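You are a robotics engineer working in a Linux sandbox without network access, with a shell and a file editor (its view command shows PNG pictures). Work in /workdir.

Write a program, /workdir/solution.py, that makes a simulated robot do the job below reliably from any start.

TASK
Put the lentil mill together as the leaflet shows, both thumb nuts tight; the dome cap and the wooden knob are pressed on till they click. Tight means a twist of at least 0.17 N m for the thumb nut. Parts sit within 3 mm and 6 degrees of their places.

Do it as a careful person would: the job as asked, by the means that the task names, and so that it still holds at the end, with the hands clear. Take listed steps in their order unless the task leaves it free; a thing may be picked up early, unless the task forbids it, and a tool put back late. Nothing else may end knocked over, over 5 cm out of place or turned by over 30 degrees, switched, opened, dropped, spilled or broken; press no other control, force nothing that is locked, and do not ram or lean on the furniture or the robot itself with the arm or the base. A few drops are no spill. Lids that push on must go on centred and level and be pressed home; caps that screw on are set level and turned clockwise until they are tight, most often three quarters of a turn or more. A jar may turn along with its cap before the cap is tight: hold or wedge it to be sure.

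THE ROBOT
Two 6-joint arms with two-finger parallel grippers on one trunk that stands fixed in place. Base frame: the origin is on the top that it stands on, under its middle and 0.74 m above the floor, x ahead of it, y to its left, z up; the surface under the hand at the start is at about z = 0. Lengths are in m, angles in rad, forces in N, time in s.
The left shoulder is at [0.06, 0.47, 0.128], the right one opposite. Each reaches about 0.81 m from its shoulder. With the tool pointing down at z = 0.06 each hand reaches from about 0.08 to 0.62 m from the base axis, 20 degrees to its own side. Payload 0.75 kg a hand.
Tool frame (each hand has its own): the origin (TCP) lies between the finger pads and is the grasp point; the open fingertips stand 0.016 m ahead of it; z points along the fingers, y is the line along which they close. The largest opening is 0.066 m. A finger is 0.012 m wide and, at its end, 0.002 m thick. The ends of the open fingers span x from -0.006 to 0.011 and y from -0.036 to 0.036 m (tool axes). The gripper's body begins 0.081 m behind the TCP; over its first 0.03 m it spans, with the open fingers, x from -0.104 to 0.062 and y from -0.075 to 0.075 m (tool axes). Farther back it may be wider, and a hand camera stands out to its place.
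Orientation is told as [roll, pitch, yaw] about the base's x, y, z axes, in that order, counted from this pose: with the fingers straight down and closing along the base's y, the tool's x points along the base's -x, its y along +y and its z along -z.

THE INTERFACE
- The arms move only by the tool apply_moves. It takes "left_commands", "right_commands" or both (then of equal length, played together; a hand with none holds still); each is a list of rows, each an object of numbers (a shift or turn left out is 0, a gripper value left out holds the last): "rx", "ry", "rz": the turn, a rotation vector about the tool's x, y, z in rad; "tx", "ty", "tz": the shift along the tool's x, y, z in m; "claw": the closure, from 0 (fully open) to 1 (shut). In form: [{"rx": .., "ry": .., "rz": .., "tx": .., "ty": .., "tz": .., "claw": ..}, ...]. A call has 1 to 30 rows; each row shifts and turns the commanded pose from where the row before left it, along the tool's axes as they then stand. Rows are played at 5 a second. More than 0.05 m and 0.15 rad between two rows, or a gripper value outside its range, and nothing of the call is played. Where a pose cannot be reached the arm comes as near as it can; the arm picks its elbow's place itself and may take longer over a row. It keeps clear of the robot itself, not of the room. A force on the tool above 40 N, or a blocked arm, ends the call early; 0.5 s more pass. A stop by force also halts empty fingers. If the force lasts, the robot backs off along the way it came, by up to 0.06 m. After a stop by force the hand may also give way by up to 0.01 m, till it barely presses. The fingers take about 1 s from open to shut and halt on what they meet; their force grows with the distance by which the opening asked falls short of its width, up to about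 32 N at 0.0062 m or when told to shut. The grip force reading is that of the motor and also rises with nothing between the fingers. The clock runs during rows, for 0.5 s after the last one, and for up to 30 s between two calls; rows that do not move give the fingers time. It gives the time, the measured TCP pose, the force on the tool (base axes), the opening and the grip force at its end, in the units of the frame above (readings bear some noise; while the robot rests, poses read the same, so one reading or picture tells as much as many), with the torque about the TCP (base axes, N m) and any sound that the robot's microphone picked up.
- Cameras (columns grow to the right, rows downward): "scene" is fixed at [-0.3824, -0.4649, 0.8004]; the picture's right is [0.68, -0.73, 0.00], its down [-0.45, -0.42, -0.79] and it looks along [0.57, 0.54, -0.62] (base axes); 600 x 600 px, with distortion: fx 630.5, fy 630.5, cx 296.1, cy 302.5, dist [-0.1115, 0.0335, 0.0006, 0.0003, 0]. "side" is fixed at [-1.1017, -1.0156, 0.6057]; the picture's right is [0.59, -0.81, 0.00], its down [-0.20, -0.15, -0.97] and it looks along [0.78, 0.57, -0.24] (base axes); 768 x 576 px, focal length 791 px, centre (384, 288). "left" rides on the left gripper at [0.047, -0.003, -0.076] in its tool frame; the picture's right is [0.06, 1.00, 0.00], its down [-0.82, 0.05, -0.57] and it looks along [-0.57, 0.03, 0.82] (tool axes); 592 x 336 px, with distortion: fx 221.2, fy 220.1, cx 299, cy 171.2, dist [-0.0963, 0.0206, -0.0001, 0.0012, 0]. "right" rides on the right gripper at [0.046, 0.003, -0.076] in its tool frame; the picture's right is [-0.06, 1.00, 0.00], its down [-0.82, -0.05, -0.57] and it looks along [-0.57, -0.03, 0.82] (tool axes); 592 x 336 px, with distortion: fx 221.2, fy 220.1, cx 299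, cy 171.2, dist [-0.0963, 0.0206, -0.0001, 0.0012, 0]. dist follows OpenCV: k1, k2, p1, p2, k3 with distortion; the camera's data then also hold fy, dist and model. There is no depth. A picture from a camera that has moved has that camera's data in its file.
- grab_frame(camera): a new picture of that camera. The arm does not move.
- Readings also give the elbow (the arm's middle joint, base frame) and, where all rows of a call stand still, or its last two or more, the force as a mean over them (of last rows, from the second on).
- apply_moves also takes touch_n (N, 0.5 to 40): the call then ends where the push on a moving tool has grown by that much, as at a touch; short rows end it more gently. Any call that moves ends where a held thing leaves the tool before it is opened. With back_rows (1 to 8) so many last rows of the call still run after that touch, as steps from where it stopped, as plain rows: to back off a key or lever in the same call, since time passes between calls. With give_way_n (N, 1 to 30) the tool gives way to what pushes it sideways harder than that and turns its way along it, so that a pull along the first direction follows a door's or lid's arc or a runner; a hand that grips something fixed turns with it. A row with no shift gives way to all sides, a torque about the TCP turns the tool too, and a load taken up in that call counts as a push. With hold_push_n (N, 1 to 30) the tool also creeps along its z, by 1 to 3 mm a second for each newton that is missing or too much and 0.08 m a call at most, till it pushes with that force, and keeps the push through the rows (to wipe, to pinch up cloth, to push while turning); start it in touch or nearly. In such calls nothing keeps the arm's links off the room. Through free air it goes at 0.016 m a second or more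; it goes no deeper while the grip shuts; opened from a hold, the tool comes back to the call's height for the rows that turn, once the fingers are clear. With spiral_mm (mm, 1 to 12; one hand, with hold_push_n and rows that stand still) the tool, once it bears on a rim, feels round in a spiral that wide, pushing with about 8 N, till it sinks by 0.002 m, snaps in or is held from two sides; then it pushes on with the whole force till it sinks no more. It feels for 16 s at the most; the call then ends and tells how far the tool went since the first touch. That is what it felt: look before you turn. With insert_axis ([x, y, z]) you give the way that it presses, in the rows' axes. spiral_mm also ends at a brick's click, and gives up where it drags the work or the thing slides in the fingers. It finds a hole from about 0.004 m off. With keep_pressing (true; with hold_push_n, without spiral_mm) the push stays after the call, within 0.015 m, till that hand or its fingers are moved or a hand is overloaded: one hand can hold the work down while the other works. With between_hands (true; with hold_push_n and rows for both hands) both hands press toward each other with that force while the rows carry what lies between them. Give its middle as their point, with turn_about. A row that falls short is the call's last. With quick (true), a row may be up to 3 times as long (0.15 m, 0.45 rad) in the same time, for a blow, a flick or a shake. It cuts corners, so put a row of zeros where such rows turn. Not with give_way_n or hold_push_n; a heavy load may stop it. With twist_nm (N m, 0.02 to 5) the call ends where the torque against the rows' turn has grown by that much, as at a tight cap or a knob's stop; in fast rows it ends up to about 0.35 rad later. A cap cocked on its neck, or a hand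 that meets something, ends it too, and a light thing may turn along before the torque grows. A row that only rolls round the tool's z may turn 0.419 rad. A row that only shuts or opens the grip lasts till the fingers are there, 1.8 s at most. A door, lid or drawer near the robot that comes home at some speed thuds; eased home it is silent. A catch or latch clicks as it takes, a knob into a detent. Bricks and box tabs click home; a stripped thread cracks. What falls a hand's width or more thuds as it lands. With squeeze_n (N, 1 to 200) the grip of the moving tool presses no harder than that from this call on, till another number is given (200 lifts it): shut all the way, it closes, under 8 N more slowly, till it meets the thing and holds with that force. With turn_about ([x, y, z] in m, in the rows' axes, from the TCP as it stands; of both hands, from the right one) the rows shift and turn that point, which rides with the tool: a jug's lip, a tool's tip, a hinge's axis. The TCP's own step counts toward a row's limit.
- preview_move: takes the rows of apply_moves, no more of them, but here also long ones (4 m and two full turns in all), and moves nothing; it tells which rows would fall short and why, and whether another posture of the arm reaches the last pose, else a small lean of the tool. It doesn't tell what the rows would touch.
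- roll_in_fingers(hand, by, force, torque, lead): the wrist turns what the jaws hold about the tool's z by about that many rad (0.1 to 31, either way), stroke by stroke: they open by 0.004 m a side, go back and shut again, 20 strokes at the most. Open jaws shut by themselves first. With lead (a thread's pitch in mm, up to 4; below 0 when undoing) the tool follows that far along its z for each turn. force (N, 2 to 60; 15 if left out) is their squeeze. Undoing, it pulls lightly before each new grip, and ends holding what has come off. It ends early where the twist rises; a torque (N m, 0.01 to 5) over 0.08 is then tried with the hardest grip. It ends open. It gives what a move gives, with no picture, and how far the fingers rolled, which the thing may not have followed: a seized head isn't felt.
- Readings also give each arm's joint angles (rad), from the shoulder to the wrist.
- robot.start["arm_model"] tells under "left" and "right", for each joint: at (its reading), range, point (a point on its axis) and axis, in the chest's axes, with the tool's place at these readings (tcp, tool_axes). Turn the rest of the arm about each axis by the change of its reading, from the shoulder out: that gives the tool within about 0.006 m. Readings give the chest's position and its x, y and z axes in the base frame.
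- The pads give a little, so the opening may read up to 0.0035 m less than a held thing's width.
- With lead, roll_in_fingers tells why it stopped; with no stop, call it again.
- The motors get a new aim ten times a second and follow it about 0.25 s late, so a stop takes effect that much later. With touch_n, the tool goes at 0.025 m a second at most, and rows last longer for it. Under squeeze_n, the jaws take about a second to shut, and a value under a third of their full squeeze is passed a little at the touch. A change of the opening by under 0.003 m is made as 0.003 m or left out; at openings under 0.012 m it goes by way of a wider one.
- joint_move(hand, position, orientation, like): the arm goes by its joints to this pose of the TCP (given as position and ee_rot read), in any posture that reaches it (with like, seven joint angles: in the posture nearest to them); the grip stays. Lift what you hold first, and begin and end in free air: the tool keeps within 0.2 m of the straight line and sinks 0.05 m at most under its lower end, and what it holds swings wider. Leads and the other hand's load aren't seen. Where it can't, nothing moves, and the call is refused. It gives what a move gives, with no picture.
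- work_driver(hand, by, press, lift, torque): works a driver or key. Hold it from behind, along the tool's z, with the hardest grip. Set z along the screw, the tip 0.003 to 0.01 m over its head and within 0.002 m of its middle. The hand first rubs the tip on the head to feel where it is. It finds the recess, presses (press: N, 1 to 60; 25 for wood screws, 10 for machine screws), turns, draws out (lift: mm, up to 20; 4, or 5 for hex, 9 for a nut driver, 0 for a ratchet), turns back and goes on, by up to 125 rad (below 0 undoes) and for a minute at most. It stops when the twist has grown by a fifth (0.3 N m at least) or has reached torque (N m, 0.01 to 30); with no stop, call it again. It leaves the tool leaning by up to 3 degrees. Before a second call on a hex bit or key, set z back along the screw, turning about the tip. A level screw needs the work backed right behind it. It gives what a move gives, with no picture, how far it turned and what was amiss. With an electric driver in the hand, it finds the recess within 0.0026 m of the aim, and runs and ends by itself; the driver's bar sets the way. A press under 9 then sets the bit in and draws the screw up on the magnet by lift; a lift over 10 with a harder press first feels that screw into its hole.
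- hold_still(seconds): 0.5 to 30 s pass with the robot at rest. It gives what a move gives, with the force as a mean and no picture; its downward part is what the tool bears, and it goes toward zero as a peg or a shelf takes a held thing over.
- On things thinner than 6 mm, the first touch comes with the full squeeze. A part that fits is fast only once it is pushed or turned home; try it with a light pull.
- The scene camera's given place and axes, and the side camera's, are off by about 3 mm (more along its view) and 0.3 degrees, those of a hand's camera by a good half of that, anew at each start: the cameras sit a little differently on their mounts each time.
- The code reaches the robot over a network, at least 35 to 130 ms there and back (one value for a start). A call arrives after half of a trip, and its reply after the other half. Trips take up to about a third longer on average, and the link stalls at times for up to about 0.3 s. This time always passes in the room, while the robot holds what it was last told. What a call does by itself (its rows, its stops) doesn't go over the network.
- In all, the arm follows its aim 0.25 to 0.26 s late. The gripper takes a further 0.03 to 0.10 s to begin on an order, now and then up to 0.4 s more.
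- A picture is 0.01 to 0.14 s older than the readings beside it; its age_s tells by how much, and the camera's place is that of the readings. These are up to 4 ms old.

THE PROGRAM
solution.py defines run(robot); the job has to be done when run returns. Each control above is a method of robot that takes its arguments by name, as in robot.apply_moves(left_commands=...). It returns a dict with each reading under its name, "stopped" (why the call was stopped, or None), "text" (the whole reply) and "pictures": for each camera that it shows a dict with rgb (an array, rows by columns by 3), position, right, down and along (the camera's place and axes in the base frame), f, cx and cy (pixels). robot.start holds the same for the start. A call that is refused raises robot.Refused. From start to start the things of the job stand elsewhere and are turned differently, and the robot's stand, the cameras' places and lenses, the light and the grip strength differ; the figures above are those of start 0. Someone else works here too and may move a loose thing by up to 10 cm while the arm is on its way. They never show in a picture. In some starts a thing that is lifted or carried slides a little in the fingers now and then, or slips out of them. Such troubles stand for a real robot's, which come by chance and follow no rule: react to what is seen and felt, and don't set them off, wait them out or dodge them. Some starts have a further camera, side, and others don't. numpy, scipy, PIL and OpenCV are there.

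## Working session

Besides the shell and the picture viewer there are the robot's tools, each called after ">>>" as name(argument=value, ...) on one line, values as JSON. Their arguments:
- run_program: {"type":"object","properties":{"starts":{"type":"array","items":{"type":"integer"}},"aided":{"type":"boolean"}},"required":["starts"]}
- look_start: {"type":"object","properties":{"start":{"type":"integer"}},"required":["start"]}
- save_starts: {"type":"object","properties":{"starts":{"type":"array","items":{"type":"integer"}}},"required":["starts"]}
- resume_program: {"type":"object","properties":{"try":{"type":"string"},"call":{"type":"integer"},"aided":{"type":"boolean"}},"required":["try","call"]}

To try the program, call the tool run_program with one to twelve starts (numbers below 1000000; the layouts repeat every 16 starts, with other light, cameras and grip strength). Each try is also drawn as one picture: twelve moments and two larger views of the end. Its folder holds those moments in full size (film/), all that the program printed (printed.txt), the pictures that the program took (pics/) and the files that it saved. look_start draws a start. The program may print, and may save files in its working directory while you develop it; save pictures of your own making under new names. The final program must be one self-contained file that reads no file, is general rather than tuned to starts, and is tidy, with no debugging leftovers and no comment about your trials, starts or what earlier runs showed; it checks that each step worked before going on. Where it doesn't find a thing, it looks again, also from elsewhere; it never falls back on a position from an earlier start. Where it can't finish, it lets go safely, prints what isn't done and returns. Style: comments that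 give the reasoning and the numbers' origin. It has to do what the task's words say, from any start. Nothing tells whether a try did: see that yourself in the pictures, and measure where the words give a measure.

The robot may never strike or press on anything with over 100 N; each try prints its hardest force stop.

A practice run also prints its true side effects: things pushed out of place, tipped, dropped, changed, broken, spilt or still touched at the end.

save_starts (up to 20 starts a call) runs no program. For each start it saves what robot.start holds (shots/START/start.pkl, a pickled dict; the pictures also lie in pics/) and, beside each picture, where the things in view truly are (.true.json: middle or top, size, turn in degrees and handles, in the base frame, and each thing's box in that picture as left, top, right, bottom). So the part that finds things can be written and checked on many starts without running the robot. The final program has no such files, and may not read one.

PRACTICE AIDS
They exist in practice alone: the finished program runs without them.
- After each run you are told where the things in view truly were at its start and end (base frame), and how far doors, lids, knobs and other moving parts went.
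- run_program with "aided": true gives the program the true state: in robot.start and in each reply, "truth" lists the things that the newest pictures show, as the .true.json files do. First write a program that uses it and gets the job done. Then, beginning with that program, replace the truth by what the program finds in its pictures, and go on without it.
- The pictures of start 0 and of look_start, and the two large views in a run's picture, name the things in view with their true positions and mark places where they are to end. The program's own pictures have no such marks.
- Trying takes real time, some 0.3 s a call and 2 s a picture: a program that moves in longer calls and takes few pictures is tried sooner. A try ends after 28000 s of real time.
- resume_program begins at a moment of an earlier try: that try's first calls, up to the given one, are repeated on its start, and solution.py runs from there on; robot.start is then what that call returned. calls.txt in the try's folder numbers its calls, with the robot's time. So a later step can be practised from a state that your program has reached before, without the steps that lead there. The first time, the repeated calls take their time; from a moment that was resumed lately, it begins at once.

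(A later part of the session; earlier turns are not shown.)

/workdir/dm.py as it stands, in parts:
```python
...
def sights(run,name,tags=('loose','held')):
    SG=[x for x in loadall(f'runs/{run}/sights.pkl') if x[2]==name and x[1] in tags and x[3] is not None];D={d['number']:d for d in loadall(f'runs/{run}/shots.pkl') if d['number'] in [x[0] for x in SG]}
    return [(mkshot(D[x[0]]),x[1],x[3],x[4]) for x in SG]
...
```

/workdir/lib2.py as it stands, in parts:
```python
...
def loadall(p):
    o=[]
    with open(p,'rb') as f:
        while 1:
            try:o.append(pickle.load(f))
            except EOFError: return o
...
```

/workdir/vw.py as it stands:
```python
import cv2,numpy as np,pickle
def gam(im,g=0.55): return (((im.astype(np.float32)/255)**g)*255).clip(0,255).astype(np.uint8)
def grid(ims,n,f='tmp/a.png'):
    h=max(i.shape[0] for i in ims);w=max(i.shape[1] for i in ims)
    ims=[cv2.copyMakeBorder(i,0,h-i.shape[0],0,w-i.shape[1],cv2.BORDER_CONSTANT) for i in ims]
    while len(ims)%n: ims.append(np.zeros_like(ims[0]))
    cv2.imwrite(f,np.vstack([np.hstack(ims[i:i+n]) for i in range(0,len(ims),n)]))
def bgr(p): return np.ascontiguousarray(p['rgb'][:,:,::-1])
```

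```bash
cd /workdir && cat src/h_find.py
```

```text
# ----------------------------------------------------------------------------
# Finding the mill, the leaflet and the parts
# ----------------------------------------------------------------------------

# Views of the mill (yaw, pitch, distance, roll) that bend each joint of an arm in different ways.
MILL_VIEWS = {'left': ((-0.8, 0, 0.24), (0.4, 0, 0.2), (-0.4, -0.5, 0.24), (-1.0, -0.3, 0.24), (-2.2, -0.1, 0.2),
                       (-2.9, 0, 0.18), (-1.4, 0, 0.2, 0.3), (-0.3, 0, 0.2, -0.3), (-1.0, 0.2, 0.18), (-0.6, 0, 0.17)),
              'right': ((1.1, -0.5, 0.27), (1.9, -0.5, 0.27, -0.3), (0.3, -0.4, 0.27, 0.4), (1.1, -0.7, 0.3),
                        (2.6, 0, 0.26, -0.5), (1.2, -0.25, 0.27), (0, -0.5, 0.35))}
SEARCH_SHOTS = 30      # some 12 cover the whole table
SURVEY_HEIGHT = 0.15   # the fingertips then pass 20 mm over the spindle, the tallest part


class Survey(Bench):

    def screens(self, shot, *sought):
        """What may hide the things sought (parts, or MILL) in a shot, with poses in the camera's frame."""
        things = [(part.kind.model, part.place) for part in self.those('perched', 'fitted') if part not in sought]
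        things += [(arm.held.kind.model, arm.pose @ arm.grip) for arm in self.arms if arm.held not in (None, *sought)]
        things += [] if MILL in sought else [(MILL, self.rig.mill)]
        return [(model, inverse(shot.pose) @ place) for model, place in things]

    def room_shots(self):
        """Pictures of the whole table: from the fixed cameras, then from each hand."""
        for camera in ('scene', 'side'):
            if camera in self.robot.start['pictures']:
                yield Shot(self.robot.grab_frame(camera=camera)['pictures'][camera])
        for arm in self.arms:
            inward = -np.sign(arm.chain.shoulder[1])
            arm.anchor(arm.need(frame((0.3, -0.2 * inward, 0.3), hand_axes(0.9 * inward))))
            yield arm.look()
            arm.anchor(arm.home)

    def find_furniture(self):
        """The mill and the leaflet: both stand ahead of the robot and face it, more or less."""
        mill = leaflet = None
        for shot in self.room_shots():
            keep(shot, 'room')  # DEV
            flat = belief(shot, (1, 1, 0.001), (0.001, 0.001, 0.2))
            if mill is None:
                guesses = [frame(at, yaw=yaw) for at in lattice((0.25, 0.45), (-0.1, 0.3), 0, 0.05)
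                           for yaw in (-0.15, 0, 0.15)]
                sight = seek(shot, MILL, guesses, flat, 22, (), 8, WIDE)
                log('room mill', sight and (sight.score, sight.count, sight.place[:3, 3] * 1e3))  # DEV
                mill = upright(sight.place, 0.0) if sight and sight.score > 0.45 and sight.count > 200 else None
            if leaflet is None:
                guesses = [frame(at, yaw=yaw) for at in lattice((0.42, 0.62), (-0.15, 0.35), 0, 0.05)
                           for yaw in np.linspace(-0.25, 0.25, 11)]
                sight = seek(shot, LEAFLET, guesses, flat, 22, (), 10, WIDE)
                log('room leaflet', sight and (sight.score, sight.count, sight.place[:3, 3] * 1e3))  # DEV
                leaflet = upright(sight.place, 0.0) if sight and sight.score > 0.5 and sight.count > 100 else None
            if mill is not None and leaflet is not None:
                break
        if mill is None:
            raise Trouble('the mill is not to be seen')
        self.rig.mill_guess, self.leaflet = mill, leaflet

    def sight_mill(self, shot, reach=15):
        if sum(side == shot.side for side, *_ in self.rig.sights) < 2:
            # An arm's first sights may be off by 6 degrees and 30 mm: try other rolls and distances, too.
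            pose = inverse(shot.pose) @ self.rig.mill
            guesses = [shot.pose @ nudge(pose, np.r_[pose[:3, 3] * farther, 0, 0, roll])
                       for roll in np.linspace(-0.12, 0.12, 5) for farther in (-0.05, 0, 0.05)]
            reach = 45
        else:
            guesses = [self.rig.mill]
        sight = seek(shot, MILL, guesses, belief(shot, 0.02, 0.06), reach, self.screens(shot, MILL), 4, WIDE)
        log_sight('mill', None, sight, shot, sight and gap(sight.place, self.rig.mill) * 1e3)  # DEV
        if sight and sight.score > 0.45 and sight.count > 200:
            self.rig.learn(sight)
            self.rig.place(shot)

    def look_from(self, arm, tool):
        """A shot with the hand at tool, or None if the way there is barred: there are other places to look from."""
        try:
            self.make_way(arm)
            self.travel(arm, tool, FULL_OPENING)
        except (Trouble, self.robot.Refused) as trouble:
            log('   no look', str(trouble))  # DEV
            print('A view is left out: %s' % trouble)
            return None
        return arm.look()

    def view(self, arm, target, yaw, pitch, distance, roll=0.0):
        """Looks at target from distance or a little farther, with the hand so turned; None if it can't get there."""
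        R, mount = hand_axes(yaw, pitch, roll), self.rig.mounts[arm.side]
        for farther in (0, 0.025, 0.05):
            # The line of sight passes between the fingertips.
            tool = frame(target - R @ (unit((-0.27, 0, 0.96)) * (distance + farther) + mount[:3, 3]), R)
            high = tool[2, 3] > self.unseen_height() + 0.03
            if high and self.strain(arm, tool, FULL_OPENING, self.clutter(), 0.0) < 2.5:
                return self.look_from(arm, tool)
        return None

    def calibrate(self, arm):
        shots = []
        for view in MILL_VIEWS[arm.side]:
            shot = self.view(arm, self.rig.mill[:3, 3] + DECK * MM * UP, *view)
            if shot is not None:
                self.sight_mill(shot)
                shots.append(shot)
        if sum(side == arm.side for side, *_ in self.rig.sights) < 3:
            raise Trouble('the %s hand does not make out the mill' % arm.side)
        return shots

    def refine_leaflet(self, shots):
        """From afar the leaflet's distance is unsure by 20 mm; the hands' shots show it from close by."""
        sights = [seek(shot, LEAFLET, [self.leaflet], belief(shot, (0.02, 0.01, 0.001), (0.002, 0.002, 0.03)), 16,
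                       self.screens(shot), 1, WIDE) for shot in shots]
        steps = [gap(sight.place, self.leaflet) for sight in sights if sight and sight.score > 0.55 and sight.count > 50]
        log('leaflet', len(steps), np.array(steps).reshape(-1, 6)[:, 0] * 1e3)  # DEV
        if len(steps) > 2:
            self.leaflet = upright(nudge(self.leaflet, np.median(steps, axis=0)), 0.0)

    def off_leaflet(self, points):
        """Which of points lie before or beside the leaflet, whose edges and drawings would pass for parts."""
        if self.leaflet is None:
            return np.ones(len(points), bool)
        x, y, _ = apply(inverse(self.leaflet), points).T
        return (x < -0.008) | (np.abs(y) > LEAFLET_SIZE[1] * MM + 0.005)

    def table(self):
        """Cells of the table where a part may lie."""
        cells = lattice((0.02, 0.58), self.rig.mill[1, 3] + np.array([-0.38, 0.46]), 0.01, 0.02)
        fixed = [apply(self.rig.mill, MILL_CLOUD), POST[POST[:, 2] < 0.05]]
        keep = cKDTree(np.vstack(fixed)[:, :2]).query(cells[:, :2])[0] > 0.012
        for arm in self.arms:
            keep &= np.hypot(*(cells - arm.chain.shoulder).T[:2]) > 0.12
        return cells[keep & self.off_leaflet(cells)]

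    def sharpness(self, shot, camera, points):
        """Pixels per mm with which the camera of shot shows points of the table from the pose camera."""
        seen = apply(inverse(camera), points)
        distance = np.linalg.norm(seen, axis=1)
        back = inverse(self.rig.mill)
        clear = ~MILL_BOX.hides(apply(back, points), apply(back, camera[:3, 3]))
        pixels = shot.project(seen)
        for margin in ((12, 12), (-12, 12), (0, -12)):
            clear &= shot.shows(pixels + margin)
        return shot.focal[0] * MM / distance * np.sqrt((camera[2, 3] - points[:, 2]) / distance) * clear

    def outlooks(self, cells):
        """The poses from which a hand can look down on the table, and how sharply each shows each cell."""
        poses = []
        for arm in self.arms:
            for at in lattice((0.08, 0.5), (-0.36, 0.6), SURVEY_HEIGHT, 0.06):
                for yaw in np.arange(8) * np.pi / 4:
                    tool = frame(at, hand_axes(yaw))
                    q = arm.rough(tool)
                    if q is not None and abs(q[5]) < 2.6:
                        poses.append((arm, tool, q, self.sharpness(arm.blank, tool @ self.rig.mount(arm.side), cells)))
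        return poses

    def tour(self, weights_of, shots=()):
        """Yields shots of the table, each from where it shows most of what has not been seen well.

        weights_of tells for cells how likely the things sought lie there.
        """
        cells = self.table()
        weights, poses, last = weights_of(cells), self.outlooks(cells), self.left

        def worth(sharpness):
            """The chance that a part is made out: none at 0.5 px per mm, most often at 0.9."""
            return np.interp(sharpness, (0.5, 0.9), (0, 0.85))

        for shot in shots:
            weights = weights * (1 - worth(self.sharpness(shot, shot.pose, cells)))
        while poses:
            clutter = self.clutter()
            gains = [weights @ worth(sharp) / (1 + 0.1 * np.abs(q - arm.q).max() + 0.4 * (arm is not last))
                     for arm, _, q, sharp in poses]
            for index in np.argsort(gains)[::-1]:
                arm, tool, q, sharp = poses[index]
                if self.strain(arm, tool, FULL_OPENING, clutter, 0.0) < 0.5:
                    break
            else:
                return
            del poses[index]
            shot = self.look_from(arm, tool)
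            if shot is not None:
                weights, last = weights * (1 - worth(sharp)), arm
                log('   tour', arm.side, tool[:2, 3] * 1e3, gains[index], weights.sum())  # DEV
                yield shot


def rings(z, *radii):
    shape = Lathe([(radius, z) for radius in radii], pitch=1)
    return shape.points, shape.tangents


def level_edges(kind, z, middle):
    """The edges of a part at height z, about the point middle on its x axis."""
    points, tangents = kind.model.edges(9 * UP)
    level = (np.abs(points[:, 2] - z * MM) < 0.2 * MM) & (np.hypot(*tangents.T[:2]) > 0.9)
    return points[level] - (middle * MM, 0, 0), tangents[level]


def half_turn(count):
    return np.arange(count) * np.pi / count


def standing(kind, yaws=(0.0,), middle=0.0, height=0.0):
    return [frame(height * MM * UP, yaw=yaw) @ frame((-middle * MM, 0, 0)) for yaw in yaws]


# The outline by which a part shows from above, the yaws at which to try it, and the poses that it may stand for.
Sign = namedtuple('Sign', 'kind outline yaws poses')
SIGNS = [Sign(DRAWER, level_edges(DRAWER, 32, 44), half_turn(36), standing(DRAWER, ALONG, 44)),
         Sign(CRANK, level_edges(CRANK, 11.5, 32), half_turn(36), standing(CRANK, ALONG, 32)),
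         Sign(SPINDLE, rings(BLOCK_TOP, 27), [0], standing(SPINDLE, half_turn(4) / 2, height=BLOCK_TOP)),
         Sign(CONE, rings(20, 10.2, 5.6), [0], standing(CONE, half_turn(6) / 2)),
         Sign(RING, rings(19.9, 23.9, 18.9), [0], standing(RING, half_turn(12))),
         Sign(HOPPER, rings(36, 36.1, 33.9, 9.6, 5.4), [0], standing(HOPPER, half_turn(36))),
         Sign(NUT, rings(15, 11.7, 3.1), [0], standing(NUT)),
         Sign(COLLAR, rings(9.8, 10.55, 5.15), [0], standing(COLLAR)),
         Sign(CAP, rings(7, 8.5), [0], standing(CAP)),
         Sign(KNOB, rings(21, 13.4), [0], standing(KNOB))]
LARGE = (DRAWER, SPINDLE, RING, HOPPER, CRANK)   # their details may pass for the small round parts


def shown_edges(kind, rest, eye):
    """The edge points and tangents that show from eye, of a part that lies at rest."""
    eye = apply(inverse(rest), eye)
    points, tangents = kind.model.edges(eye)
    keep = tangents.any(1) & ~kind.model.hides(points, eye)
    return apply(rest, points[keep]), tangents[keep] @ rest[:3, :3].T


def fallen_sign(kind, rest):
    """The sign of a part that lies at rest: all that shows of it from straight above."""
    points, tangents = shown_edges(kind, rest, 9 * UP)
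    level = np.hypot(*tangents.T[:2]) > 0.5
    outline = points[level], unit(tangents[level] * (1, 1, 0))
    if abs(rest[2, 2]) > 0.99:
        return Sign(kind, outline, [0], [frame(yaw=yaw) @ rest for yaw in half_turn(12 if kind.fold else 1)])
    return Sign(kind, outline, 2 * half_turn(72 if kind in (SPINDLE, CRANK) else 18),
                [frame(yaw=yaw) @ rest for yaw in (0, np.pi)])


FALLEN_SIGNS = [fallen_sign(sign.kind, rest) for sign in SIGNS for rest in sign.kind.rests[1:]]
# Dropped straight, the spindle stays standing on its journal.
FALLEN_SIGNS.append(Sign(SPINDLE, [edges[::2] for edges in shown_edges(SPINDLE, SPINDLE.rests[0], (-0.12, 0, 0.226))],
                         None, standing(SPINDLE, half_turn(4) / 2, height=12)))


def in_block(kind, place):
    return kind is SPINDLE and stands(place) and kind.foot(place) > 0.0025


def footprint(cloud):
    """Points that fill what a part covers of the table."""
    middle = cloud[:, :2].mean(0)
    return np.vstack([middle + share * (cloud[:, :2] - middle) for share in (1, 0.8, 0.6, 0.4, 0.2)])


def shows_hole(shot, pose):
    """Whether the middle of the cap's underside is darker than the face around it; on the dome it is brighter."""
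    middle, face = (shot.sample(shot.project(apply(pose, rings(0, r)[0]))[None]).mean() for r in (1.2, 5.8))
    return middle < 0.9 * face


class Lead:
    """A place where a part of some kind may lie. Each shot that shows it votes: a weight, a score, a count of edges."""

    def __init__(self, kind, place, sign=None, spot=None, peak=0.0):
        self.kind, self.place, self.sign, self.spot, self.peak = kind, place, sign, spot, peak
        self.votes = {}

    @property
    def middle(self):
        return apply(self.place, self.kind.cloud.mean(0))

    @property
    def weight(self):
        return sum(weight for weight, _, _ in self.votes.values())

    @property
    def score(self):
        return sum(weight * score for weight, score, _ in self.votes.values()) / (self.weight + 1e-9)

    @property
    def evidence(self):
        """A wrong rest may score as well as the right one, but it accounts for fewer edges."""
        return sum(weight * (score - 0.2) * count for weight, score, count in self.votes.values())

    def looks(self, targets):
        """How many of targets, as those of the close looks, lie at this place."""
        return sum(np.linalg.norm(target - self.middle) < 0.025 for target in targets)

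    def outdone(self, leads):
        return self.sign and any(other.kind is self.kind and np.linalg.norm(other.middle - self.middle) < 0.015
                                 and other.evidence > self.evidence for other in leads)


class Finder(Survey):

    def put(self, part, place):
        part.place, part.state = place, 'loose'
        part.tumbled |= not stands(place)
        if in_block(part.kind, place):
            self.block = place

    def sight_on_table(self, shot, kind, guesses, spread, reach):
        """Fits a part that lies on the table, within reach px of one of guesses."""
        model = SPINDLE_IN_BLOCK if in_block(kind, guesses[0]) else kind.model
        # How a fallen part lies is known only roughly, and the height of its origin changes with that.
        tilt, height = (0.004, 0.0012) if abs(guesses[0][2, 2]) > 0.99 else (0.04, 0.0015)
        info, others = belief(shot, (spread, spread, height), (tilt, tilt, 0.2)), self.screens(shot)
        sight = seek(shot.by_tint() if kind is CAP else shot, model, guesses, info, reach, others, min(4, len(guesses)))
        if sight and sight.score > 0.2 and kind is SPINDLE and not stands(sight.place):
            # Its squares may lie any way up.
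            sight = seek(shot, model, [sight.place @ frame(yaw=t) for t in half_turn(6) / 2], info, 1, others, 3) or sight
        if sight and kind is CAP and guesses[0][2, 2] < -0.9 and not shows_hole(shot, sight.pose):
            sight.score /= 2
        return sight

    def blockers(self):
        """Clouds of the things that hide the table."""
        clouds = [apply(self.rig.mill, MILL_CLOUD), POST] + [part.cloud for part in self.those('perched', 'fitted')]
        clouds += [arm.chain.shoulder * (1, 1, 0) + lattice((-0.1, 0.1), (-0.1, 0.1), (0, 0.07), 0.2) for arm in self.arms]
        if self.leaflet is not None:
            clouds.append(apply(self.leaflet, np.vstack([LEAFLET_CLOUD, LEAFLET_CLOUD * (1, 1, 0)])))
        return clouds

    def collect(self, shot, leads, kinds, fallen, known):
        """Adds a lead for each outline of one of kinds that stands out in a shot; those in fallen may lie anyhow."""
        y = self.rig.mill[1, 3]
        area = (0.0, y - 0.43), (0.64, y + WALL_Y)
        views = [TopView(picture, area, self.blockers()) for picture in (shot, shot.by_tint())]
        # Wood grain scores up to 0.3 on a long outline, and 0.44 on a small ring.
        tries = [(sign, views[sign.kind is CAP], 0.32 if sign.kind in (DRAWER, CRANK) else 0.42) for sign in SIGNS
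                 if sign.kind in kinds]
        for kind in fallen:
            # A fallen part's outline changes with the line of sight: it only stands out with the known parts blanked.
            view = TopView(shot.by_tint() if kind is CAP else shot, area, self.blockers() + known)
            tries += [(sign, view, 0.2) for sign in FALLEN_SIGNS if sign.kind is kind]
        for sign, view, least in tries:
            peaks = view.leaning_peaks(*sign.outline, 4) if sign.yaws is None else view.peaks(*sign.outline, sign.yaws, 3)
            for peak, *spot, yaw in peaks:
                spot = np.r_[spot, 0]
                rivals = [lead.peak for lead in leads if lead.sign is sign and np.linalg.norm(lead.spot - spot) < 0.006]
                if peak > max([least] + rivals):
                    guesses = [frame(spot, yaw=yaw) @ pose for pose in sign.poses]
                    sight = self.sight_on_table(shot, sign.kind, guesses, 0.004, 4)
                    if sight and sight.score > 0.3 and self.off_leaflet(apply(sight.place, sign.kind.cloud)).mean() > 0.8:
                        leads.append(Lead(sign.kind, sign.kind.grounded(sight.place, guesses[0]), sign, spot, peak))

    def rivals(self, shot, lead):
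        """Leads for each way in which a small part may lie where lead has it: its outlines are much alike."""
        kind = lead.kind
        for rest in kind.rests if kind not in (DRAWER, SPINDLE, HOPPER, CRANK) else ():
            yaws = 2 * half_turn(18) if abs(rest[2, 2]) < 0.99 else half_turn(12 if kind.fold else 1)
            guesses = [frame(lead.middle * (1, 1, 0), yaw=yaw) @ rest for yaw in yaws]
            sight = self.sight_on_table(shot, kind, guesses, 0.006, 10)
            if sight and sight.score > 0.3:
                yield Lead(kind, kind.grounded(sight.place, rest), True, lead.spot)

    def rate(self, lead, shots):
        """Lets the shots vote, each by its sharpness there and by the share of the part that it shows."""
        for shot in shots:
            if shot not in lead.votes:
                sharp = self.sharpness(shot, shot.pose, lead.middle[None] * (1, 1, 0.5))[0]
                sight = sharp > 0.55 and self.sight_on_table(shot, lead.kind, [lead.place], 0.004, 3)
                lead.votes[shot] = ((sharp - 0.5) * sight.share, sight.score, sight.count) if sight else (0.0, 0.0, 0)
                if sight and sight.score > 0.4 and lead.votes[shot] == max(lead.votes.values()):
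                    lead.place = lead.kind.grounded(sight.place, lead.place)

    def choose(self, leads, parts, targets, lenience):
        """Gives each of parts the best lead of its kind that lies clear of better ones; returns those leads.

        A fallen part's lead may score less by lenience.
        """
        chosen, taken = [], [apply(self.rig.mill, lattice((-0.06, 0.06), (-0.096, 0.096), 0, 0.002))[:, :2],
                             footprint(POST[POST[:, 2] < 0.03])]
        if self.block is not None and self.part(SPINDLE) not in parts:
            taken.append(footprint(apply(self.block, BLOCK_CLOUD)))
        for part in parts:
            part.state = 'missing'

        def merit(lead):
            """Its score, less what earlier tries to take the part from there tell against it."""
            misses = sum(lead.looks(part.misses) for part in parts if part.kind is lead.kind)
            return lead.score - 0.05 * misses + lenience * (not stands(lead.place))

        leads = [lead for lead in leads if merit(lead) > (0.4 if lead.kind in LARGE or lead.looks(targets) else 0.33)
                 and (lead.weight > 0.3 or lead.looks(targets) < 2)]
        for lead in sorted(leads, key=lambda lead: -merit(lead) - 0.3 * (lead.kind in LARGE)):
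            part = next((part for part in parts if part.kind is lead.kind and part.state == 'missing'), None)
            cloud = apply(lead.place, lead.kind.cloud)
            overlap = np.mean(cKDTree(np.vstack(taken)).query(footprint(cloud))[0] < 0.002)
            if part and overlap < 0.2 and not lead.outdone(leads):
                self.put(part, lead.place)
                chosen.append(lead)
                taken.append(footprint(apply(self.block, BLOCK_CLOUD) if in_block(lead.kind, lead.place) else cloud))
        return chosen

    def close_look(self, target, earlier):
        """A shot of target from near, by whichever hand can get there, or None; each time from another side."""
        for pitch in (-0.4, 0.0):
            for arm in sorted(self.arms, key=lambda arm: np.linalg.norm(arm.chain.shoulder - target)):
                x, y, _ = target - arm.chain.shoulder
                for yaw in np.arctan2(y, x) + 1.9 * earlier + np.array([0, 0.5, -0.5, 1.1, -1.1, 2.4, -2.4]):
                    shot = self.view(arm, target, yaw, pitch, 0.15)
                    if shot is not None:
                        return shot
        return None

    def search(self, shots):
        """Finds the missing parts, most likely near where they last were; also notes others that have moved."""
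        parts, shots, targets = self.those('missing', 'loose'), list(shots), []
        kinds, known = {part.kind for part in parts}, [part.cloud for part in self.those('loose')]
        fallen = {part.kind for part in self.those('missing') if part.tumbled}
        lasts = [part.place[:2, 3] for part in self.those('missing') if part.place is not None]
        leads = [Lead(part.kind, part.place) for part in self.those('loose')]
        for lead in leads:
            lead.votes[None] = (0.4, 0.7, 0)   # as from one good shot
        for shot in shots:
            self.collect(shot, leads, kinds, fallen, known)

        def weights_of(cells):
            nearness = [np.exp(-(np.linalg.norm(cells[:, :2] - last, axis=1) / 0.09) ** 2) for last in lasts]
            return sum(nearness, np.full(len(cells), 0.01))

        def doubtful(lead):
            needed = 2 if lead.weight < 0.3 or lead.sign and lead.kind in fallen else lead.score < 0.5
            return lead.looks(targets) < needed

        tour = self.tour(weights_of, tuple(shots))
        for number in range(SEARCH_SHOTS):
            for lead in leads:
                self.rate(lead, shots)
            # Fallen parts score 0.3 to 0.55, and chance up to 0.35: the longer nothing better shows, the less will do.
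            chosen = self.choose(leads, parts, targets, min(0.08, 0.005 * number))
            doubts = [lead for lead in chosen if doubtful(lead)]
            log('   search', len(shots), [p.kind.name for p in self.those('missing')], [(d.kind.name, int(d.score * 100), int(d.weight * 100), int(d.place[2, 2] * 100)) for d in doubts])  # DEV
            if len(chosen) < len(parts):
                shot = next(tour, None)
            elif doubts:
                shot = self.close_look(doubts[0].middle, doubts[0].looks(targets))
                targets.append(doubts[0].middle)
                if shot is not None and doubts[0].kind in fallen:
                    leads += list(self.rivals(shot, doubts[0]))
            else:
                log_found(chosen, shots)  # DEV
                return
            if shot is not None:
                keep(shot, 'tour')  # DEV
                shots.append(shot)
                self.collect(shot, leads, kinds, fallen, known)
        for part in self.those('missing'):
            part.lose()
        if self.those('missing'):
            raise NotFound('the %s is not to be found' % self.those('missing')[0].kind.name)
```

```bash
cd /workdir && cat src/c_vision.py devlog.py
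```

```text
# ----------------------------------------------------------------------------
# Pictures, and fitting a model's edges to them
# ----------------------------------------------------------------------------

# Two convex hulls (blade, knuckle) that cover a finger as its camera sees it:
# mm in the tool's frame, y counted outward from the finger's inner face.
FINGER_HULLS = ([(8, -0.5, 17), (-4, 0.5, 13.6), (-26.6, 6.9, -59.7), (14.5, 3, -55), (18, 32, -44), (-14, 35, -58)],
                [(24, 8, -44), (25.4, 32, -45), (-2, 51, -51), (8, 34, -72), (-15, 10, -66)])


def edge_directions(image, free, scale=1.0):
    """Edge strength (0 to 1) times the cosine and sine of twice the edge normal's angle.

    scale is the picture's pixels per pixel of image.
    """
    gx, gy = (cv2.Sobel(image, cv2.CV_32F, *d, scale=0.125) for d in ((1, 0), (0, 1)))
    xx, yy, xy = (gx * gx).sum(2), (gy * gy).sum(2), (gx * gy).sum(2)
    floor = (scale * (2.5 + 0.045 * np.linalg.norm(image, axis=2))) ** 2
    field = np.dstack([xx - yy, 2 * xy]) * (free / (xx + yy + floor))[..., None]
    return cv2.GaussianBlur(field.astype(np.float32), (0, 0), 0.8)


def stencil_of(pixels, normals):
    """Edge points as a template for edge_directions, and the pixel of its corner."""
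    nx, ny = normals.T
    cells = np.round(pixels).astype(int)
    low, size = cells.min(0), np.ptp(cells, axis=0) + 1
    stencil = np.zeros((size[1], size[0], 2), np.float32)
    np.add.at(stencil, tuple((cells - low).T[::-1]), np.c_[nx * nx - ny * ny, 2 * nx * ny] / len(cells))
    return stencil, low


class Shot:
    """One picture. pose is the camera's believed pose in the base frame."""

    def __init__(self, picture):
        self.rgb = picture['rgb']
        self.image = cv2.GaussianBlur(self.rgb.astype(np.float32), (0, 0), 0.6)
        self.focal = np.array([picture['f'], picture.get('fy', picture['f'])], float)
        self.centre = np.array([picture['cx'], picture['cy']], float)
        self.dist = np.array(picture.get('dist', np.zeros(5)), float)
        u, _, v = np.linalg.svd(np.array([picture['right'], picture['down'], picture['along']], float).T)
        self.pose = frame(picture['position'], u @ v)
        self.free = np.ones(self.rgb.shape[:2], bool)
        self.field = self.tinted = None

    def project(self, points):
        """Pixels of points given in the camera's frame."""
        depth = np.maximum(points[..., 2], 0.01)
        x, y = points[..., 0] / depth, points[..., 1] / depth
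        k1, k2, p1, p2 = self.dist[:4]
        r2 = x * x + y * y
        k = 1 + np.minimum(r2, 4) * (k1 + k2 * np.minimum(r2, 4))
        return np.stack([x * k + 2 * p1 * x * y + p2 * (r2 + 2 * x * x),
                         y * k + 2 * p2 * x * y + p1 * (r2 + 2 * y * y)], -1) * self.focal + self.centre

    def shows(self, pixels, margin=3):
        height, width = self.free.shape
        u, v = pixels[..., 0], pixels[..., 1]
        inside = (u > margin) & (u < width - 1 - margin) & (v > margin) & (v < height - 1 - margin)
        return inside & self.free[np.clip(v + 0.5, 0, height - 1).astype(int),
                                  np.clip(u + 0.5, 0, width - 1).astype(int)]

    def mask_fingers(self, tool, opening):
        """Marks what the fingers cover; tool is the tool's pose in the camera's frame."""
        covered = np.zeros(self.free.shape, np.uint8)
        s = np.linspace(0, 1, 5)[:, None, None]
        for side in (-1, 1):
            for hull in FINGER_HULLS:
                corners = np.array(hull) * [MM, side * MM, MM] + [0, side * opening / 2, 0]
                i, j = np.triu_indices(len(corners), 1)
                pixels = self.project(apply(tool, (corners[i] * s + corners[j] * (1 - s)).reshape(-1, 3)))
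                cv2.fillConvexPoly(covered, cv2.convexHull(np.round(pixels).astype(np.int32)), 1)
        self.free = cv2.dilate(covered, np.ones((5, 5), np.uint8)) == 0

    def by_tint(self):
        """The shot in yellowness and brightness: a brass dome's outline is soft in the one, but sharp in the other."""
        if self.tinted is None:
            soft = cv2.GaussianBlur(self.image, (0, 0), 0.7)
            yellow = (soft[..., :2].mean(2) - soft[..., 2]) / (soft.mean(2) + 20)
            self.tinted = copy(self)
            self.tinted.image = np.dstack([250 * (yellow - np.median(yellow)), 0.7 * self.image.mean(2)])
            self.tinted.field = None
        return self.tinted

    def directions(self):
        if self.field is None:
            self.field = edge_directions(self.image, self.free)
        return self.field

    def sample(self, pixels):
        pixels = pixels.astype(np.float32)
        return cv2.remap(self.image, pixels[..., 0], pixels[..., 1], cv2.INTER_LINEAR,
                         borderMode=cv2.BORDER_REPLICATE)


class Outline:
    """The edge points of a model that a shot should show, with the model at pose in the camera's frame."""

    def __init__(self, shot, model, pose, others=()):
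        self.shot = shot
        eye = inverse(pose)[:3, 3]
        points, tangents = model.edges(eye)
        seen = apply(pose, points)
        pixels = shot.project(seen)
        along = shot.project(seen + tangents @ pose[:3, :3].T * 0.1 * MM) - pixels
        full = 0.1 * MM * shot.focal[0] / np.maximum(seen[:, 2], 0.01)
        keep = (seen[:, 2] > 0.02) & (np.linalg.norm(along, axis=1) > 0.2 * full)
        shown = shot.shows(pixels)
        self.share = shown[keep].sum() / max(1, keep.sum())   # of the model, in the picture and clear of the fingers
        keep &= shown
        keep[keep] = ~model.hides(points[keep], eye)
        for other, place in others:
            back = inverse(place)
            keep[keep] = ~other.hides(apply(back, seen[keep]), back[:3, 3])
        self.points, self.pixels = points[keep], pixels[keep]
        self.along = unit(along[keep])
        self.normals = self.along[:, ::-1] * [1, -1]

    def measure(self, reach):
        """Steps in brightness or colour across each edge point, within reach px: offsets and strengths."""
        s = np.arange(-reach - 1.0, reach + 1.01, 0.5)
        line = self.pixels[:, None] + s[:, None] * self.normals[:, None]
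        profile = sum(self.shot.sample(line + k * self.along[:, None]) for k in (-1.2, 0, 1.2)) / 3
        step = np.linalg.norm(profile[:, 2:] - profile[:, :-2], axis=2)
        a, b, c = step[:, :-2], step[:, 1:-1], step[:, 2:]
        peak = (b > a) & (b >= c) & self.shot.shows(line[:, 2:-2], 1)
        offsets = s[2:-2] + 0.25 * (a - c) / np.minimum(a - 2 * b + c, -1e-6) * peak
        # Grain and wood figure both grow with brightness, so a step counts relative to it.
        strength = b / (2.5 + 0.045 * np.linalg.norm(profile[:, 2:-2], axis=2)) * peak
        return offsets, strength

    def match(self, reach):
        """For each point the likeliest edge: its offset in px and a weight from 0 to 1."""
        offsets, strength = self.measure(reach)
        trust = strength ** 2 / (strength ** 2 + 1.0)
        best = (trust * np.exp(-1.0 * (offsets / reach) ** 2)).argmax(1)
        rows = np.arange(len(best))
        return offsets[rows, best], trust[rows, best]

    def slide(self, reach):
        """How well the points lie on like-directed edges, for every shift of up to reach px."""
        field = cv2.copyMakeBorder(self.shot.directions(), reach, reach, reach, reach, cv2.BORDER_CONSTANT)
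        stencil, (u, v) = stencil_of(self.pixels, self.normals)
        patch = field[v:v + stencil.shape[0] + 2 * reach, u:u + stencil.shape[1] + 2 * reach]
        return cv2.matchTemplate(patch, stencil, cv2.TM_CCORR)


def pose_rows(outline, pose):
    """How far each edge point moves across its edge (px) with nudge(pose, step)."""
    arms = outline.points @ pose[:3, :3].T
    seen = arms + pose[:3, 3]
    base = outline.shot.project(seen)
    shift = np.stack([((outline.shot.project(seen + 1e-5 * e) - base) * outline.normals).sum(1)
                      for e in np.eye(3)], 1) / 1e-5
    return np.hstack([shift, np.cross(arms, shift)])


def belief(shot, shift, spin, axes=None):
    """Prior information for a pose in the camera's frame, from its spread along the base's (or other) axes."""
    spread = np.r_[np.broadcast_to(shift, 3), np.broadcast_to(spin, 3)]
    B = np.kron(np.eye(2), shot.pose[:3, :3] if axes is None else axes)
    return B.T @ np.diag(spread ** -2.0) @ B


class Sight:
    """A model fitted to a shot, starting from pose (camera's frame) and drawn toward prior by info.

    score is the share of the expected edges that the picture bears out.
    """

    def __init__(self, shot, model, pose, info, prior=None, others=(), reaches=(4, 3, 2, 2)):
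        prior = pose if prior is None else prior
        self.shot, self.pose, self.info = shot, pose, np.zeros((6, 6))
        self.score, self.count, self.share = 0.0, 0, 0.0
        for reach in reaches:
            outline = Outline(shot, model, self.pose, others)
            if len(outline.points) < 12:
                self.score = 0.0
                return
            offsets, trust = outline.match(reach)
            J, step = pose_rows(outline, self.pose), np.zeros(6)
            # Edges scatter by 0.25 px, but neighbours err alike: each counts as good to 1 px only.
            for width in (reach, reach / 2, reach / 3):
                weight = trust / (1 + ((offsets - J @ step) / width) ** 2) ** 2
                self.info = J.T @ (J * weight[:, None])
                step = np.linalg.solve(self.info + info, J.T @ (weight * offsets) - info @ gap(self.pose, prior))
            self.pose = nudge(self.pose, step)
            left = offsets - J @ step
            self.score = float(np.mean(trust * np.exp(-(left / 0.7) ** 2)))
            self.count, self.share = len(left), outline.share

    @property
    def place(self):
        return self.shot.pose @ self.pose

    def evidence(self):
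        """The edges borne out beyond chance: this ranks poses that show more or less of the model."""
        return (self.score - 0.3) * self.count


WIDE = (8, 6, 4, 3, 2, 2)   # px; for a large thing whose size in the picture is unsure


def seek(shot, model, guesses, info, reach, others=(), tries=2, reaches=(4, 3, 2, 2), rank=lambda sight: sight.score):
    """Slides each guess (base frame) over the shot by up to reach px, fits the best few, and gives the best by rank."""
    found = []
    for guess in guesses:
        pose = inverse(shot.pose) @ guess
        outline = Outline(shot, model, pose, others)
        if len(outline.points) >= 12:
            scores = outline.slide(reach)
            row, column = np.unravel_index(scores.argmax(), scores.shape)
            found.append((scores[row, column], outline, pose, np.array([column, row]) - reach))
    sights = []
    for _, outline, pose, shift in sorted(found, key=lambda f: -f[0])[:tries]:
        J = pose_rows(outline, pose)
        step = np.linalg.solve(J.T @ J + info, J.T @ (outline.normals @ shift))
        sights.append(Sight(shot, model, nudge(pose, step), info, pose, others, reaches))
    return max(sights, key=rank, default=None)


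class TopView:
    """The table in a shot, drawn as from straight above, 1 mm to the pixel, for finding flat outlines."""

    LEVEL = 0.015   # the height that is drawn true

    def __init__(self, shot, area, blockers):
        """area is the lowest and highest (x, y) to draw; what the hull of each cloud in blockers covers is left out."""
        self.eye = shot.pose[:3, 3]
        self.corner = np.maximum(area[0], self.eye[:2] - 0.25)
        x, y = np.meshgrid(*[np.arange(low, max(low + 0.01, high), MM)
                             for low, high in zip(self.corner, np.minimum(area[1], self.eye[:2] + 0.25))])
        seen = apply(inverse(shot.pose), np.dstack([x, y, np.full(x.shape, self.LEVEL)]))
        pixels, scale = shot.project(seen), shot.focal[0] * MM / np.linalg.norm(seen, axis=2)
        free = (shot.shows(pixels) & (seen[..., 2] > 0.02)).astype(np.uint8)
        for cloud in blockers:
            grown = (self.eye[2] - self.LEVEL) / np.maximum(self.eye[2] - cloud[:, 2:], 0.02)
            shadow = (self.eye[:2] + (cloud[:, :2] - self.eye[:2]) * grown - self.corner) / MM
            cv2.fillConvexPoly(free, cv2.convexHull(np.round(shadow).astype(np.int32)), 0)
        free = cv2.erode(free, np.ones((7, 7)))
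        left, top, width, height = cv2.boundingRect(free)
        crop = np.s_[top:top + height + 1, left:left + width + 1]
        self.corner = self.corner + np.array([left, top]) * MM
        self.field = edge_directions(shot.sample(pixels[crop]), free[crop], scale[crop].clip(max=1.2))

    def peaks(self, points, tangents, yaws, count):
        """The count best (score, x, y, yaw) for a level outline, given in its part's frame but at its true height."""
        grown = (self.eye[2] - self.LEVEL) / (self.eye[2] - points[:, 2].mean())
        margin = int(np.hypot(*points.T[:2]).max() * grown / MM) + 2
        field = cv2.copyMakeBorder(self.field, margin, margin, margin, margin, cv2.BORDER_CONSTANT)
        height, width = self.field.shape[:2]
        best, heading = np.zeros((2, height, width), np.float32)
        for yaw in yaws:
            R = turn((0, 0, yaw))
            stencil, low = stencil_of((points @ R.T)[:, :2] * grown / MM, np.cross(tangents @ R.T, UP)[:, :2])
            u, v = low + margin
            scores = cv2.matchTemplate(field[v:v + height + len(stencil) - 1, u:u + width + stencil.shape[1] - 1],
                                       stencil, cv2.TM_CCORR)
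            heading[scores > best] = yaw
            best = np.maximum(best, scores)
        return self.best_of(best, heading, grown, margin, count)

    def leaning_peaks(self, points, tangents, count):
        """The same for a tall round thing, given by its edges as seen from its -x: it leans away from the camera."""
        height, width = self.field.shape[:2]
        foot = complex(*(self.eye[:2] - self.corner)) / MM
        cells = np.arange(width) + 1j * np.arange(height)[:, None] - foot
        bearing, scores = cells / (np.abs(cells) + 1e-9), np.zeros((height, width), np.float32)
        for (x, y, z), tangent in zip(points, tangents):
            at = foot + (cells + bearing * complex(x, y) / MM) * (self.eye[2] - self.LEVEL) / max(0.02, self.eye[2] - z)
            field = cv2.remap(self.field, np.dstack([at.real, at.imag]).astype(np.float32), None, cv2.INTER_LINEAR)
            along = (bearing * complex(tangent[0] + tangent[2], tangent[1])) ** 2
            scores -= (field[..., 0] * along.real + field[..., 1] * along.imag) / len(points)
        return self.best_of(scores, 0 * scores, 1.0, 12, count)

    def best_of(self, scores, heading, grown, apart, count):
        found = []
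        for _ in range(count):
            _, score, _, (u, v) = cv2.minMaxLoc(scores)
            at = self.eye[:2] + (self.corner + np.array([u, v]) * MM - self.eye[:2]) / grown
            found.append((score, *at, heading[v, u]))
            cv2.circle(scores, (u, v), apart, 0, -1)
        return found

import pickle, time, traceback, base64, zlib
np.set_printoptions(suppress=True,precision=1,linewidth=250)
_LOG=open('dev.txt','w');TRUTH={}
def log(*a):
    print(*[(round(float(x),3) if isinstance(x,float) else x) for x in a],file=_LOG,flush=True)
def note_truth(reply):
    t=reply.get('truth')
    for x in t or []: TRUTH.setdefault(x['name'],[]).append(x)
    return t
_N=[0]
def keep(shot,tag,**kw):
    if not hasattr(shot,'number'):
        _N[0]+=1;shot.number=_N[0]
        d={k:getattr(shot,k,None) for k in('focal','centre','dist','pose','side','q','opening','tool','number','truth')};d.update(kw,tag=tag,png=cv2.imencode('.png',shot.rgb)[1])
        with open('shots.pkl','ab') as f: pickle.dump(d,f)
def log_sight(tag,part,sight,shot,extra=''):
    name=part.kind.name if part else ''
    keep(shot,tag)
    with open('sights.pkl','ab') as f: pickle.dump((shot.number,tag,name,sight and sight.pose,sight and sight.score),f)
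    t=[x for x in getattr(shot,'truth',None) or [] if x['name']==name]
    if t and sight: t=min(t,key=lambda x:np.linalg.norm(np.array(x['centre'])-(shot.tool[:3,3] if tag!='loose' else sight.place[:3,3])));t=f"T{[round(c*1000) for c in t['centre']]} {t['yaw']:.0f} {t['tilt']}"
    log(f'   #{shot.number}',tag,*((round(sight.score,2),sight.count) if sight else ('none',)),*([sight.place[:3,3]*1e3,round(np.degrees(yaw_of(sight.place)))] if sight and tag in('loose','held') else []),extra,t if t and tag in('loose','held') else '')
def log_move(arm,path,width):
    with open('moves.pkl','ab') as f: pickle.dump((arm.side,np.array(path),arm.q,arm.force,arm.opening,arm.held and arm.held.kind.name,arm.reply['time']),f)
    if arm.reply['stopped'] or 'out of reach' in arm.reply['text']: log('   !!',brief(arm))
def brief(arm):
    return ' | '.join(l for l in arm.reply['text'].split('\n') if not l.startswith(('left_','right_','chest','time','left joints','right joints')))[:500]
def sound(arm): return brief(arm)
def tell(arm):
    shot=arm.look();keep(shot,'tell');names=('flour drawer',) if arm.held and arm.held.kind is DRAWER else ('spindle','mill crank','dome cap','wooden knob')
    return ' '.join(f"{t['name'].split()[-1][:2]}{[round(c*1000) for c in t['centre']]}{t['yaw']:.0f}/{t['tilt']}" for t in shot.truth or [] if t['name'] in names and t['centre'][2]>0.02).replace(', ',',')
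class Counted:
    def __init__(s,r,n=0): s._r,s.n=r,n
    def __getattr__(s,k):
        f=getattr(s._r,k)
        if k in('start','Refused'): return f
        def g(**kw): s.n+=1;return f(**kw)
        return g
def checkpoint(job,tag,**kw):
    P=job.parts;d=dict(call=job.robot.n,tag=tag,kw=kw,start={k:v for k,v in job.start0.items() if k!='truth'},rig={k:getattr(job.rig,k) for k in('x','mill_guess','sights')},
      parts=[(p.seat,p.place,p.state,p.on_stud,p.tumbled) for p in P],job={k:getattr(job,k) for k in('leaflet','block')},
      arms=[dict({k:getattr(a,k) for k in('q','aim','aim_q','trim','grip','home','opening','force')},held=a.held and P.index(a.held),hold=0) for a in(job.left,job.right)])
    d['start']['pictures']={k:dict(v,rgb=0*v['rgb']) for k,v in d['start']['pictures'].items()}
    with open('states.pkl','ab') as f: pickle.dump(d,f)
    log('   CHECK',tag,job.robot.n)
def restore(robot,blob):
    d=pickle.loads(zlib.decompress(base64.b64decode(blob)));K={k.name:k for k,_ in STEPS}
    class Rb: start=d['start']
    job=Job(Rb);job.start0=d['start'];job.robot=job.left.robot=job.right.robot=Counted(robot,d['call'])
    job.rig.__dict__.update(d['rig']);job.__dict__.update(d['job'])
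    for p,x in zip(job.parts,d['parts']): p.seat,p.place,p.state,p.on_stud,p.tumbled=(*x,False)[:5]
    for a,x in zip((job.left,job.right),d['arms']):
        a.__dict__.update(x);a.held=None if x['held'] is None else job.parts[x['held']];a.hold=a.held and a.held.kind.holds[x['hold']]
    return job,d['kw']
KINDS={k.name:k for k,_ in STEPS}
def place_of(t):
    k=KINDS[t['name']];dy,dx={DRAWER:(90,-32),RING:(90,0),CRANK:(0,-31)}.get(k,(0,0))
    return frame([*t['centre'][:2],BLOCK_TOP*MM*(k is SPINDLE)],yaw=np.radians(t['yaw']+dy))@frame((dx*MM,0,0))
def log_rig(job):
    rig=job.rig
    pickle.dump(({k:getattr(rig,k) for k in('x','mill_guess','sights')},job.leaflet,{k:v for k,v in job.robot.start.items() if k!='truth'}),open('rig.pkl','wb'))
    log('rig',np.degrees(rig.x[:6]),np.degrees(rig.x[15:21]),rig.mill[:3,3]*1e3,job.leaflet is not None and job.leaflet[:2,3]*1e3)
def log_found(chosen,shots):
    log('found',len(shots),' '.join(f"{l.kind.name.split()[-1 if l.kind not in(CONE,RING) else 0]}({l.place[0,3]*1e3:.0f},{l.place[1,3]*1e3:.0f}){l.score:.2f}/{l.weight:.1f}{'' if stands(l.place) else '^%.0f'%np.degrees(np.arccos(l.place[2,2].clip(-1,1)))}" for l in chosen))
def log_after(job,arm,part):
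    if part.kind is not KNOB:
        shot=arm.look();s=job.sight_perched(shot,part);log_sight('after',part,s,shot,s and gap(s.place,job.rig.mill@part.seat)*1e3)
def log_round(job,part,n,troubled):
    if not hasattr(job,'start0'): job.start0=job.robot.start
    if max(a.reply['time'] for a in job.arms)>2400: raise Trouble('DEV time cap')
    if not troubled: checkpoint(job,part.kind.name+' '+part.state)
    log('STEP' if n==1 else 'ROUND',part.kind.name,part.state,n,max(a.reply['time'] for a in job.arms))
```

```bash
cd /workdir && export PYTHONPATH=/workdir:$PYTHONPATH OPENBLAS_NUM_THREADS=1 && cat nuts.py && grep -h "tighten" runs/030*/dev.txt | cut -c1-150 | head -70; python3 - <<'E'
from lib2 import *
import collections
D=collections.defaultdict(list)
for r in sorted(glob.glob('runs/0[23][0-9]_*')):
    if int(r[5:8])<27: continue
    try: SG=list(loadall(r+'/sights.pkl'))
    except Exception as e: continue
    for a,b in zip(SG,SG[1:]):
        if a[1]=='held' and b[1]=='aim' and a[0]==b[0]: D[a[2]].append(a[4])
for k,v in D.items(): print(k,len(v),np.round(np.sort(v)[:6],2).tolist(),round(np.median(v),2))
E
```

```text
from lib2 import *
import re
for d in sorted(glob.glob(sys.argv[1])):
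    last={};first={};aims=[x[0] for x in loadall(d+'/sights.pkl') if x[1]=="held" and x[2]=="thumb nut"]
    with open(d+'/shots.pkl','rb') as f:
        while 1:
            try: s=pickle.load(f)
            except EOFError: break
            for t in s['truth'] or []:
                if t['name']=='thumb nut' and abs(t['centre'][2]-0.098)<0.002: last[round(t['centre'][1]/0.01)]=t['yaw']
                if t['name']=='thumb nut' and s['number'] in aims and t['centre'][2]>0.105: first[round(t['centre'][1]/0.01)]=t['yaw']
    txt=open(d+'/dev.txt').read();peaks=[];turns=[];F=np.median([float(x) for x in re.findall(r'opening \S+ \S+ (\S+)',txt)])
    for blk in txt.split('STEP thumb nut')[1:]:
        peaks.append([round(float(np.convolve([float(x) for x in re.findall(r'-?\d\.\d+',l.split('stopped')[0])[1:]],(.5,.5)).max()),2) for l in blk.split('STEP')[0].split('\n') if 'tighten' in l])
    print(d[5:],F,[(float((first[min(first,key=lambda j:abs(j-k))]-last[k]+180)%360-180),p) for k,p in zip(sorted(last,reverse=True),peaks)])
   tighten 0.085 0.00 0.09 0.34 0.28 
   tighten 0.1 0.00 0.32 0.14 0.27 -0.07 0.32 0.02 
   tighten 0.125 0.00 0.20 0.17 0.05 0.11 -0.04 -0.01 stops so far: 1, the hardest at 40 N
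   tighten 0.15 0.00 0.11 -0.03 0.13 0.48 stops so far: 1, the hardest at 40 N
   tighten 0.12 0.00 0.30 0.16 0.10 0.38 
   tighten 0.085 0.00 0.36 
   tighten 0.08 0.00 0.21 0.09 0.29 -0.13 0.34 -0.02 
   tighten 0.08 0.00 0.23 0.16 0.12 0.19 -0.03 0.06 
   tighten 0.08 0.00 0.24 0.27 0.12 0.18 0.00 -0.23 
   tighten 0.075 0.00 0.30 0.05 0.27 -0.07 0.45 
   tighten 0.09 0.00 0.13 0.29 0.39 
   tighten 0.085 0.00 0.28 0.20 0.01 0.33 -0.03 0.15 
   tighten 0.09 0.00 0.37 
   tighten 0.075 0.00 0.11 0.30 0.32 
   tighten 0.09 0.00 0.26 0.19 0.06 0.33 0.25 
   tighten 0.09 0.00 0.34 0.39 
   tighten 0.11 0.00 0.27 0.35 
   tighten 0.115 0.00 -0.00 0.23 0.22 0.08 0.16 -0.10 
   tighten 0.11 0.00 0.10 -0.06 0.26 0.02 0.15 -0.05 
   tighten 0.115 0.00 0.07 0.07 0.26 0.08 0.17 -0.05 
   tighten 0.11 0.00 0.11 0.01 0.27 0.09 0.15 -0.08 
   tighten 0.105 0.00 0.08 0.17 -0.07 0.10 0.32 0.10 
   tighten 0.1 0.00 0.22 0.18 -0.03 0.13 -0.09 -0.11 
   tighten 0.09 0.00 0.15 0.12 0.26 0.23 0.06 0.19 
   tighten 0.09 0.00 0.28 0.14 0.25 -0.03 0.07 -0.06 stopped in row 2 (left hand): the held thing left the tool; the commanded pose is now the measure
   tighten 0.09 0.00 0.28 0.13 0.21 0.02 0.40 
   tighten 0.08 0.00 0.31 0.08 0.19 0.23 -0.06 0.09 
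   tighten 0.075 0.00 0.30 0.29 
   tighten 0.085 0.00 0.31 0.07 0.24 -0.10 0.36 
   tighten 0.085 0.00 0.09 0.26 0.32 
   tighten 0.085 0.00 0.17 0.32 0.24 0.11 0.15 -0.01 
   tighten 0.09 0.00 0.07 0.18 0.20 0.16 0.12 -0.09 stopped in row 2 (left hand): the held thing left the tool; the commanded pose is now the measured
   tighten 0.09 0.00 0.07 0.21 0.08 0.15 0.15 -0.01 
   tighten 0.09 0.00 0.07 0.20 0.24 0.09 0.05 -0.10 
   tighten 0.09 0.00 0.05 0.23 0.27 0.06 0.12 -0.05 
   tighten 0.095 0.00 0.11 0.21 0.31 0.12 0.15 -0.15 
   tighten 0.1 0.00 0.04 0.15 -0.14 0.10 -0.08 0.16 
   tighten 0.09 0.00 0.23 0.07 0.15 -0.04 -0.18 0.17 
   tighten 0.085 0.00 0.28 0.04 0.09 -0.01 0.14 -0.12 stopped in row 2 (left hand): the held thing left the tool; the commanded pose is now the measur
   tighten 0.08 0.00 0.27 0.07 0.21 -0.04 -0.16 0.12 
   tighten 0.085 0.00 0.27 0.15 0.02 -0.03 -0.10 stopped in row 2 (left hand): the held thing left the tool; the commanded pose is now the measured on
   tighten 0.085 0.00 0.04 0.06 0.01 0.02 0.15 0.20 
   tighten 0.09 0.00 0.06 0.20 -0.07 -0.16 0.20 -0.04 
   tighten 0.095 0.00 0.02 0.19 0.29 -0.02 0.19 -0.07 
   tighten 0.1 0.00 0.17 0.21 -0.13 -0.09 stopped in row 2 (left hand): the held thing left the tool; the commanded pose is now the measured one
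   tighten 0.095 0.00 0.07 0.17 -0.10 0.02 -0.04 -0.04 
   tighten 0.115 0.00 0.00 0.14 -0.18 -0.12 0.35 -0.20 
   tighten 0.13 0.00 0.25 0.02 0.18 -0.11 0.38 
flour drawer 91 [0.12, 0.14, 0.15, 0.16, 0.17, 0.18] 0.46
spindle 68 [0.45, 0.45, 0.47, 0.47, 0.49, 0.5] 0.61
cone burr 64 [0.47, 0.51, 0.52, 0.53, 0.53, 0.54] 0.61
ring burr 62 [0.45, 0.46, 0.47, 0.47, 0.49, 0.49] 0.58
hopper 62 [0.63, 0.64, 0.65, 0.65, 0.66, 0.66] 0.71
thumb nut 124 [0.57, 0.59, 0.59, 0.59, 0.62, 0.63] 0.77
spacer collar 60 [0.55, 0.55, 0.56, 0.56, 0.57, 0.58] 0.63
mill crank 62 [0.47, 0.48, 0.49, 0.49, 0.49, 0.5] 0.56
dome cap 58 [0.59, 0.6, 0.6, 0.62, 0.63, 0.63] 0.76
wooden knob 61 [0.46, 0.55, 0.55, 0.58, 0.58, 0.58] 0.71
```

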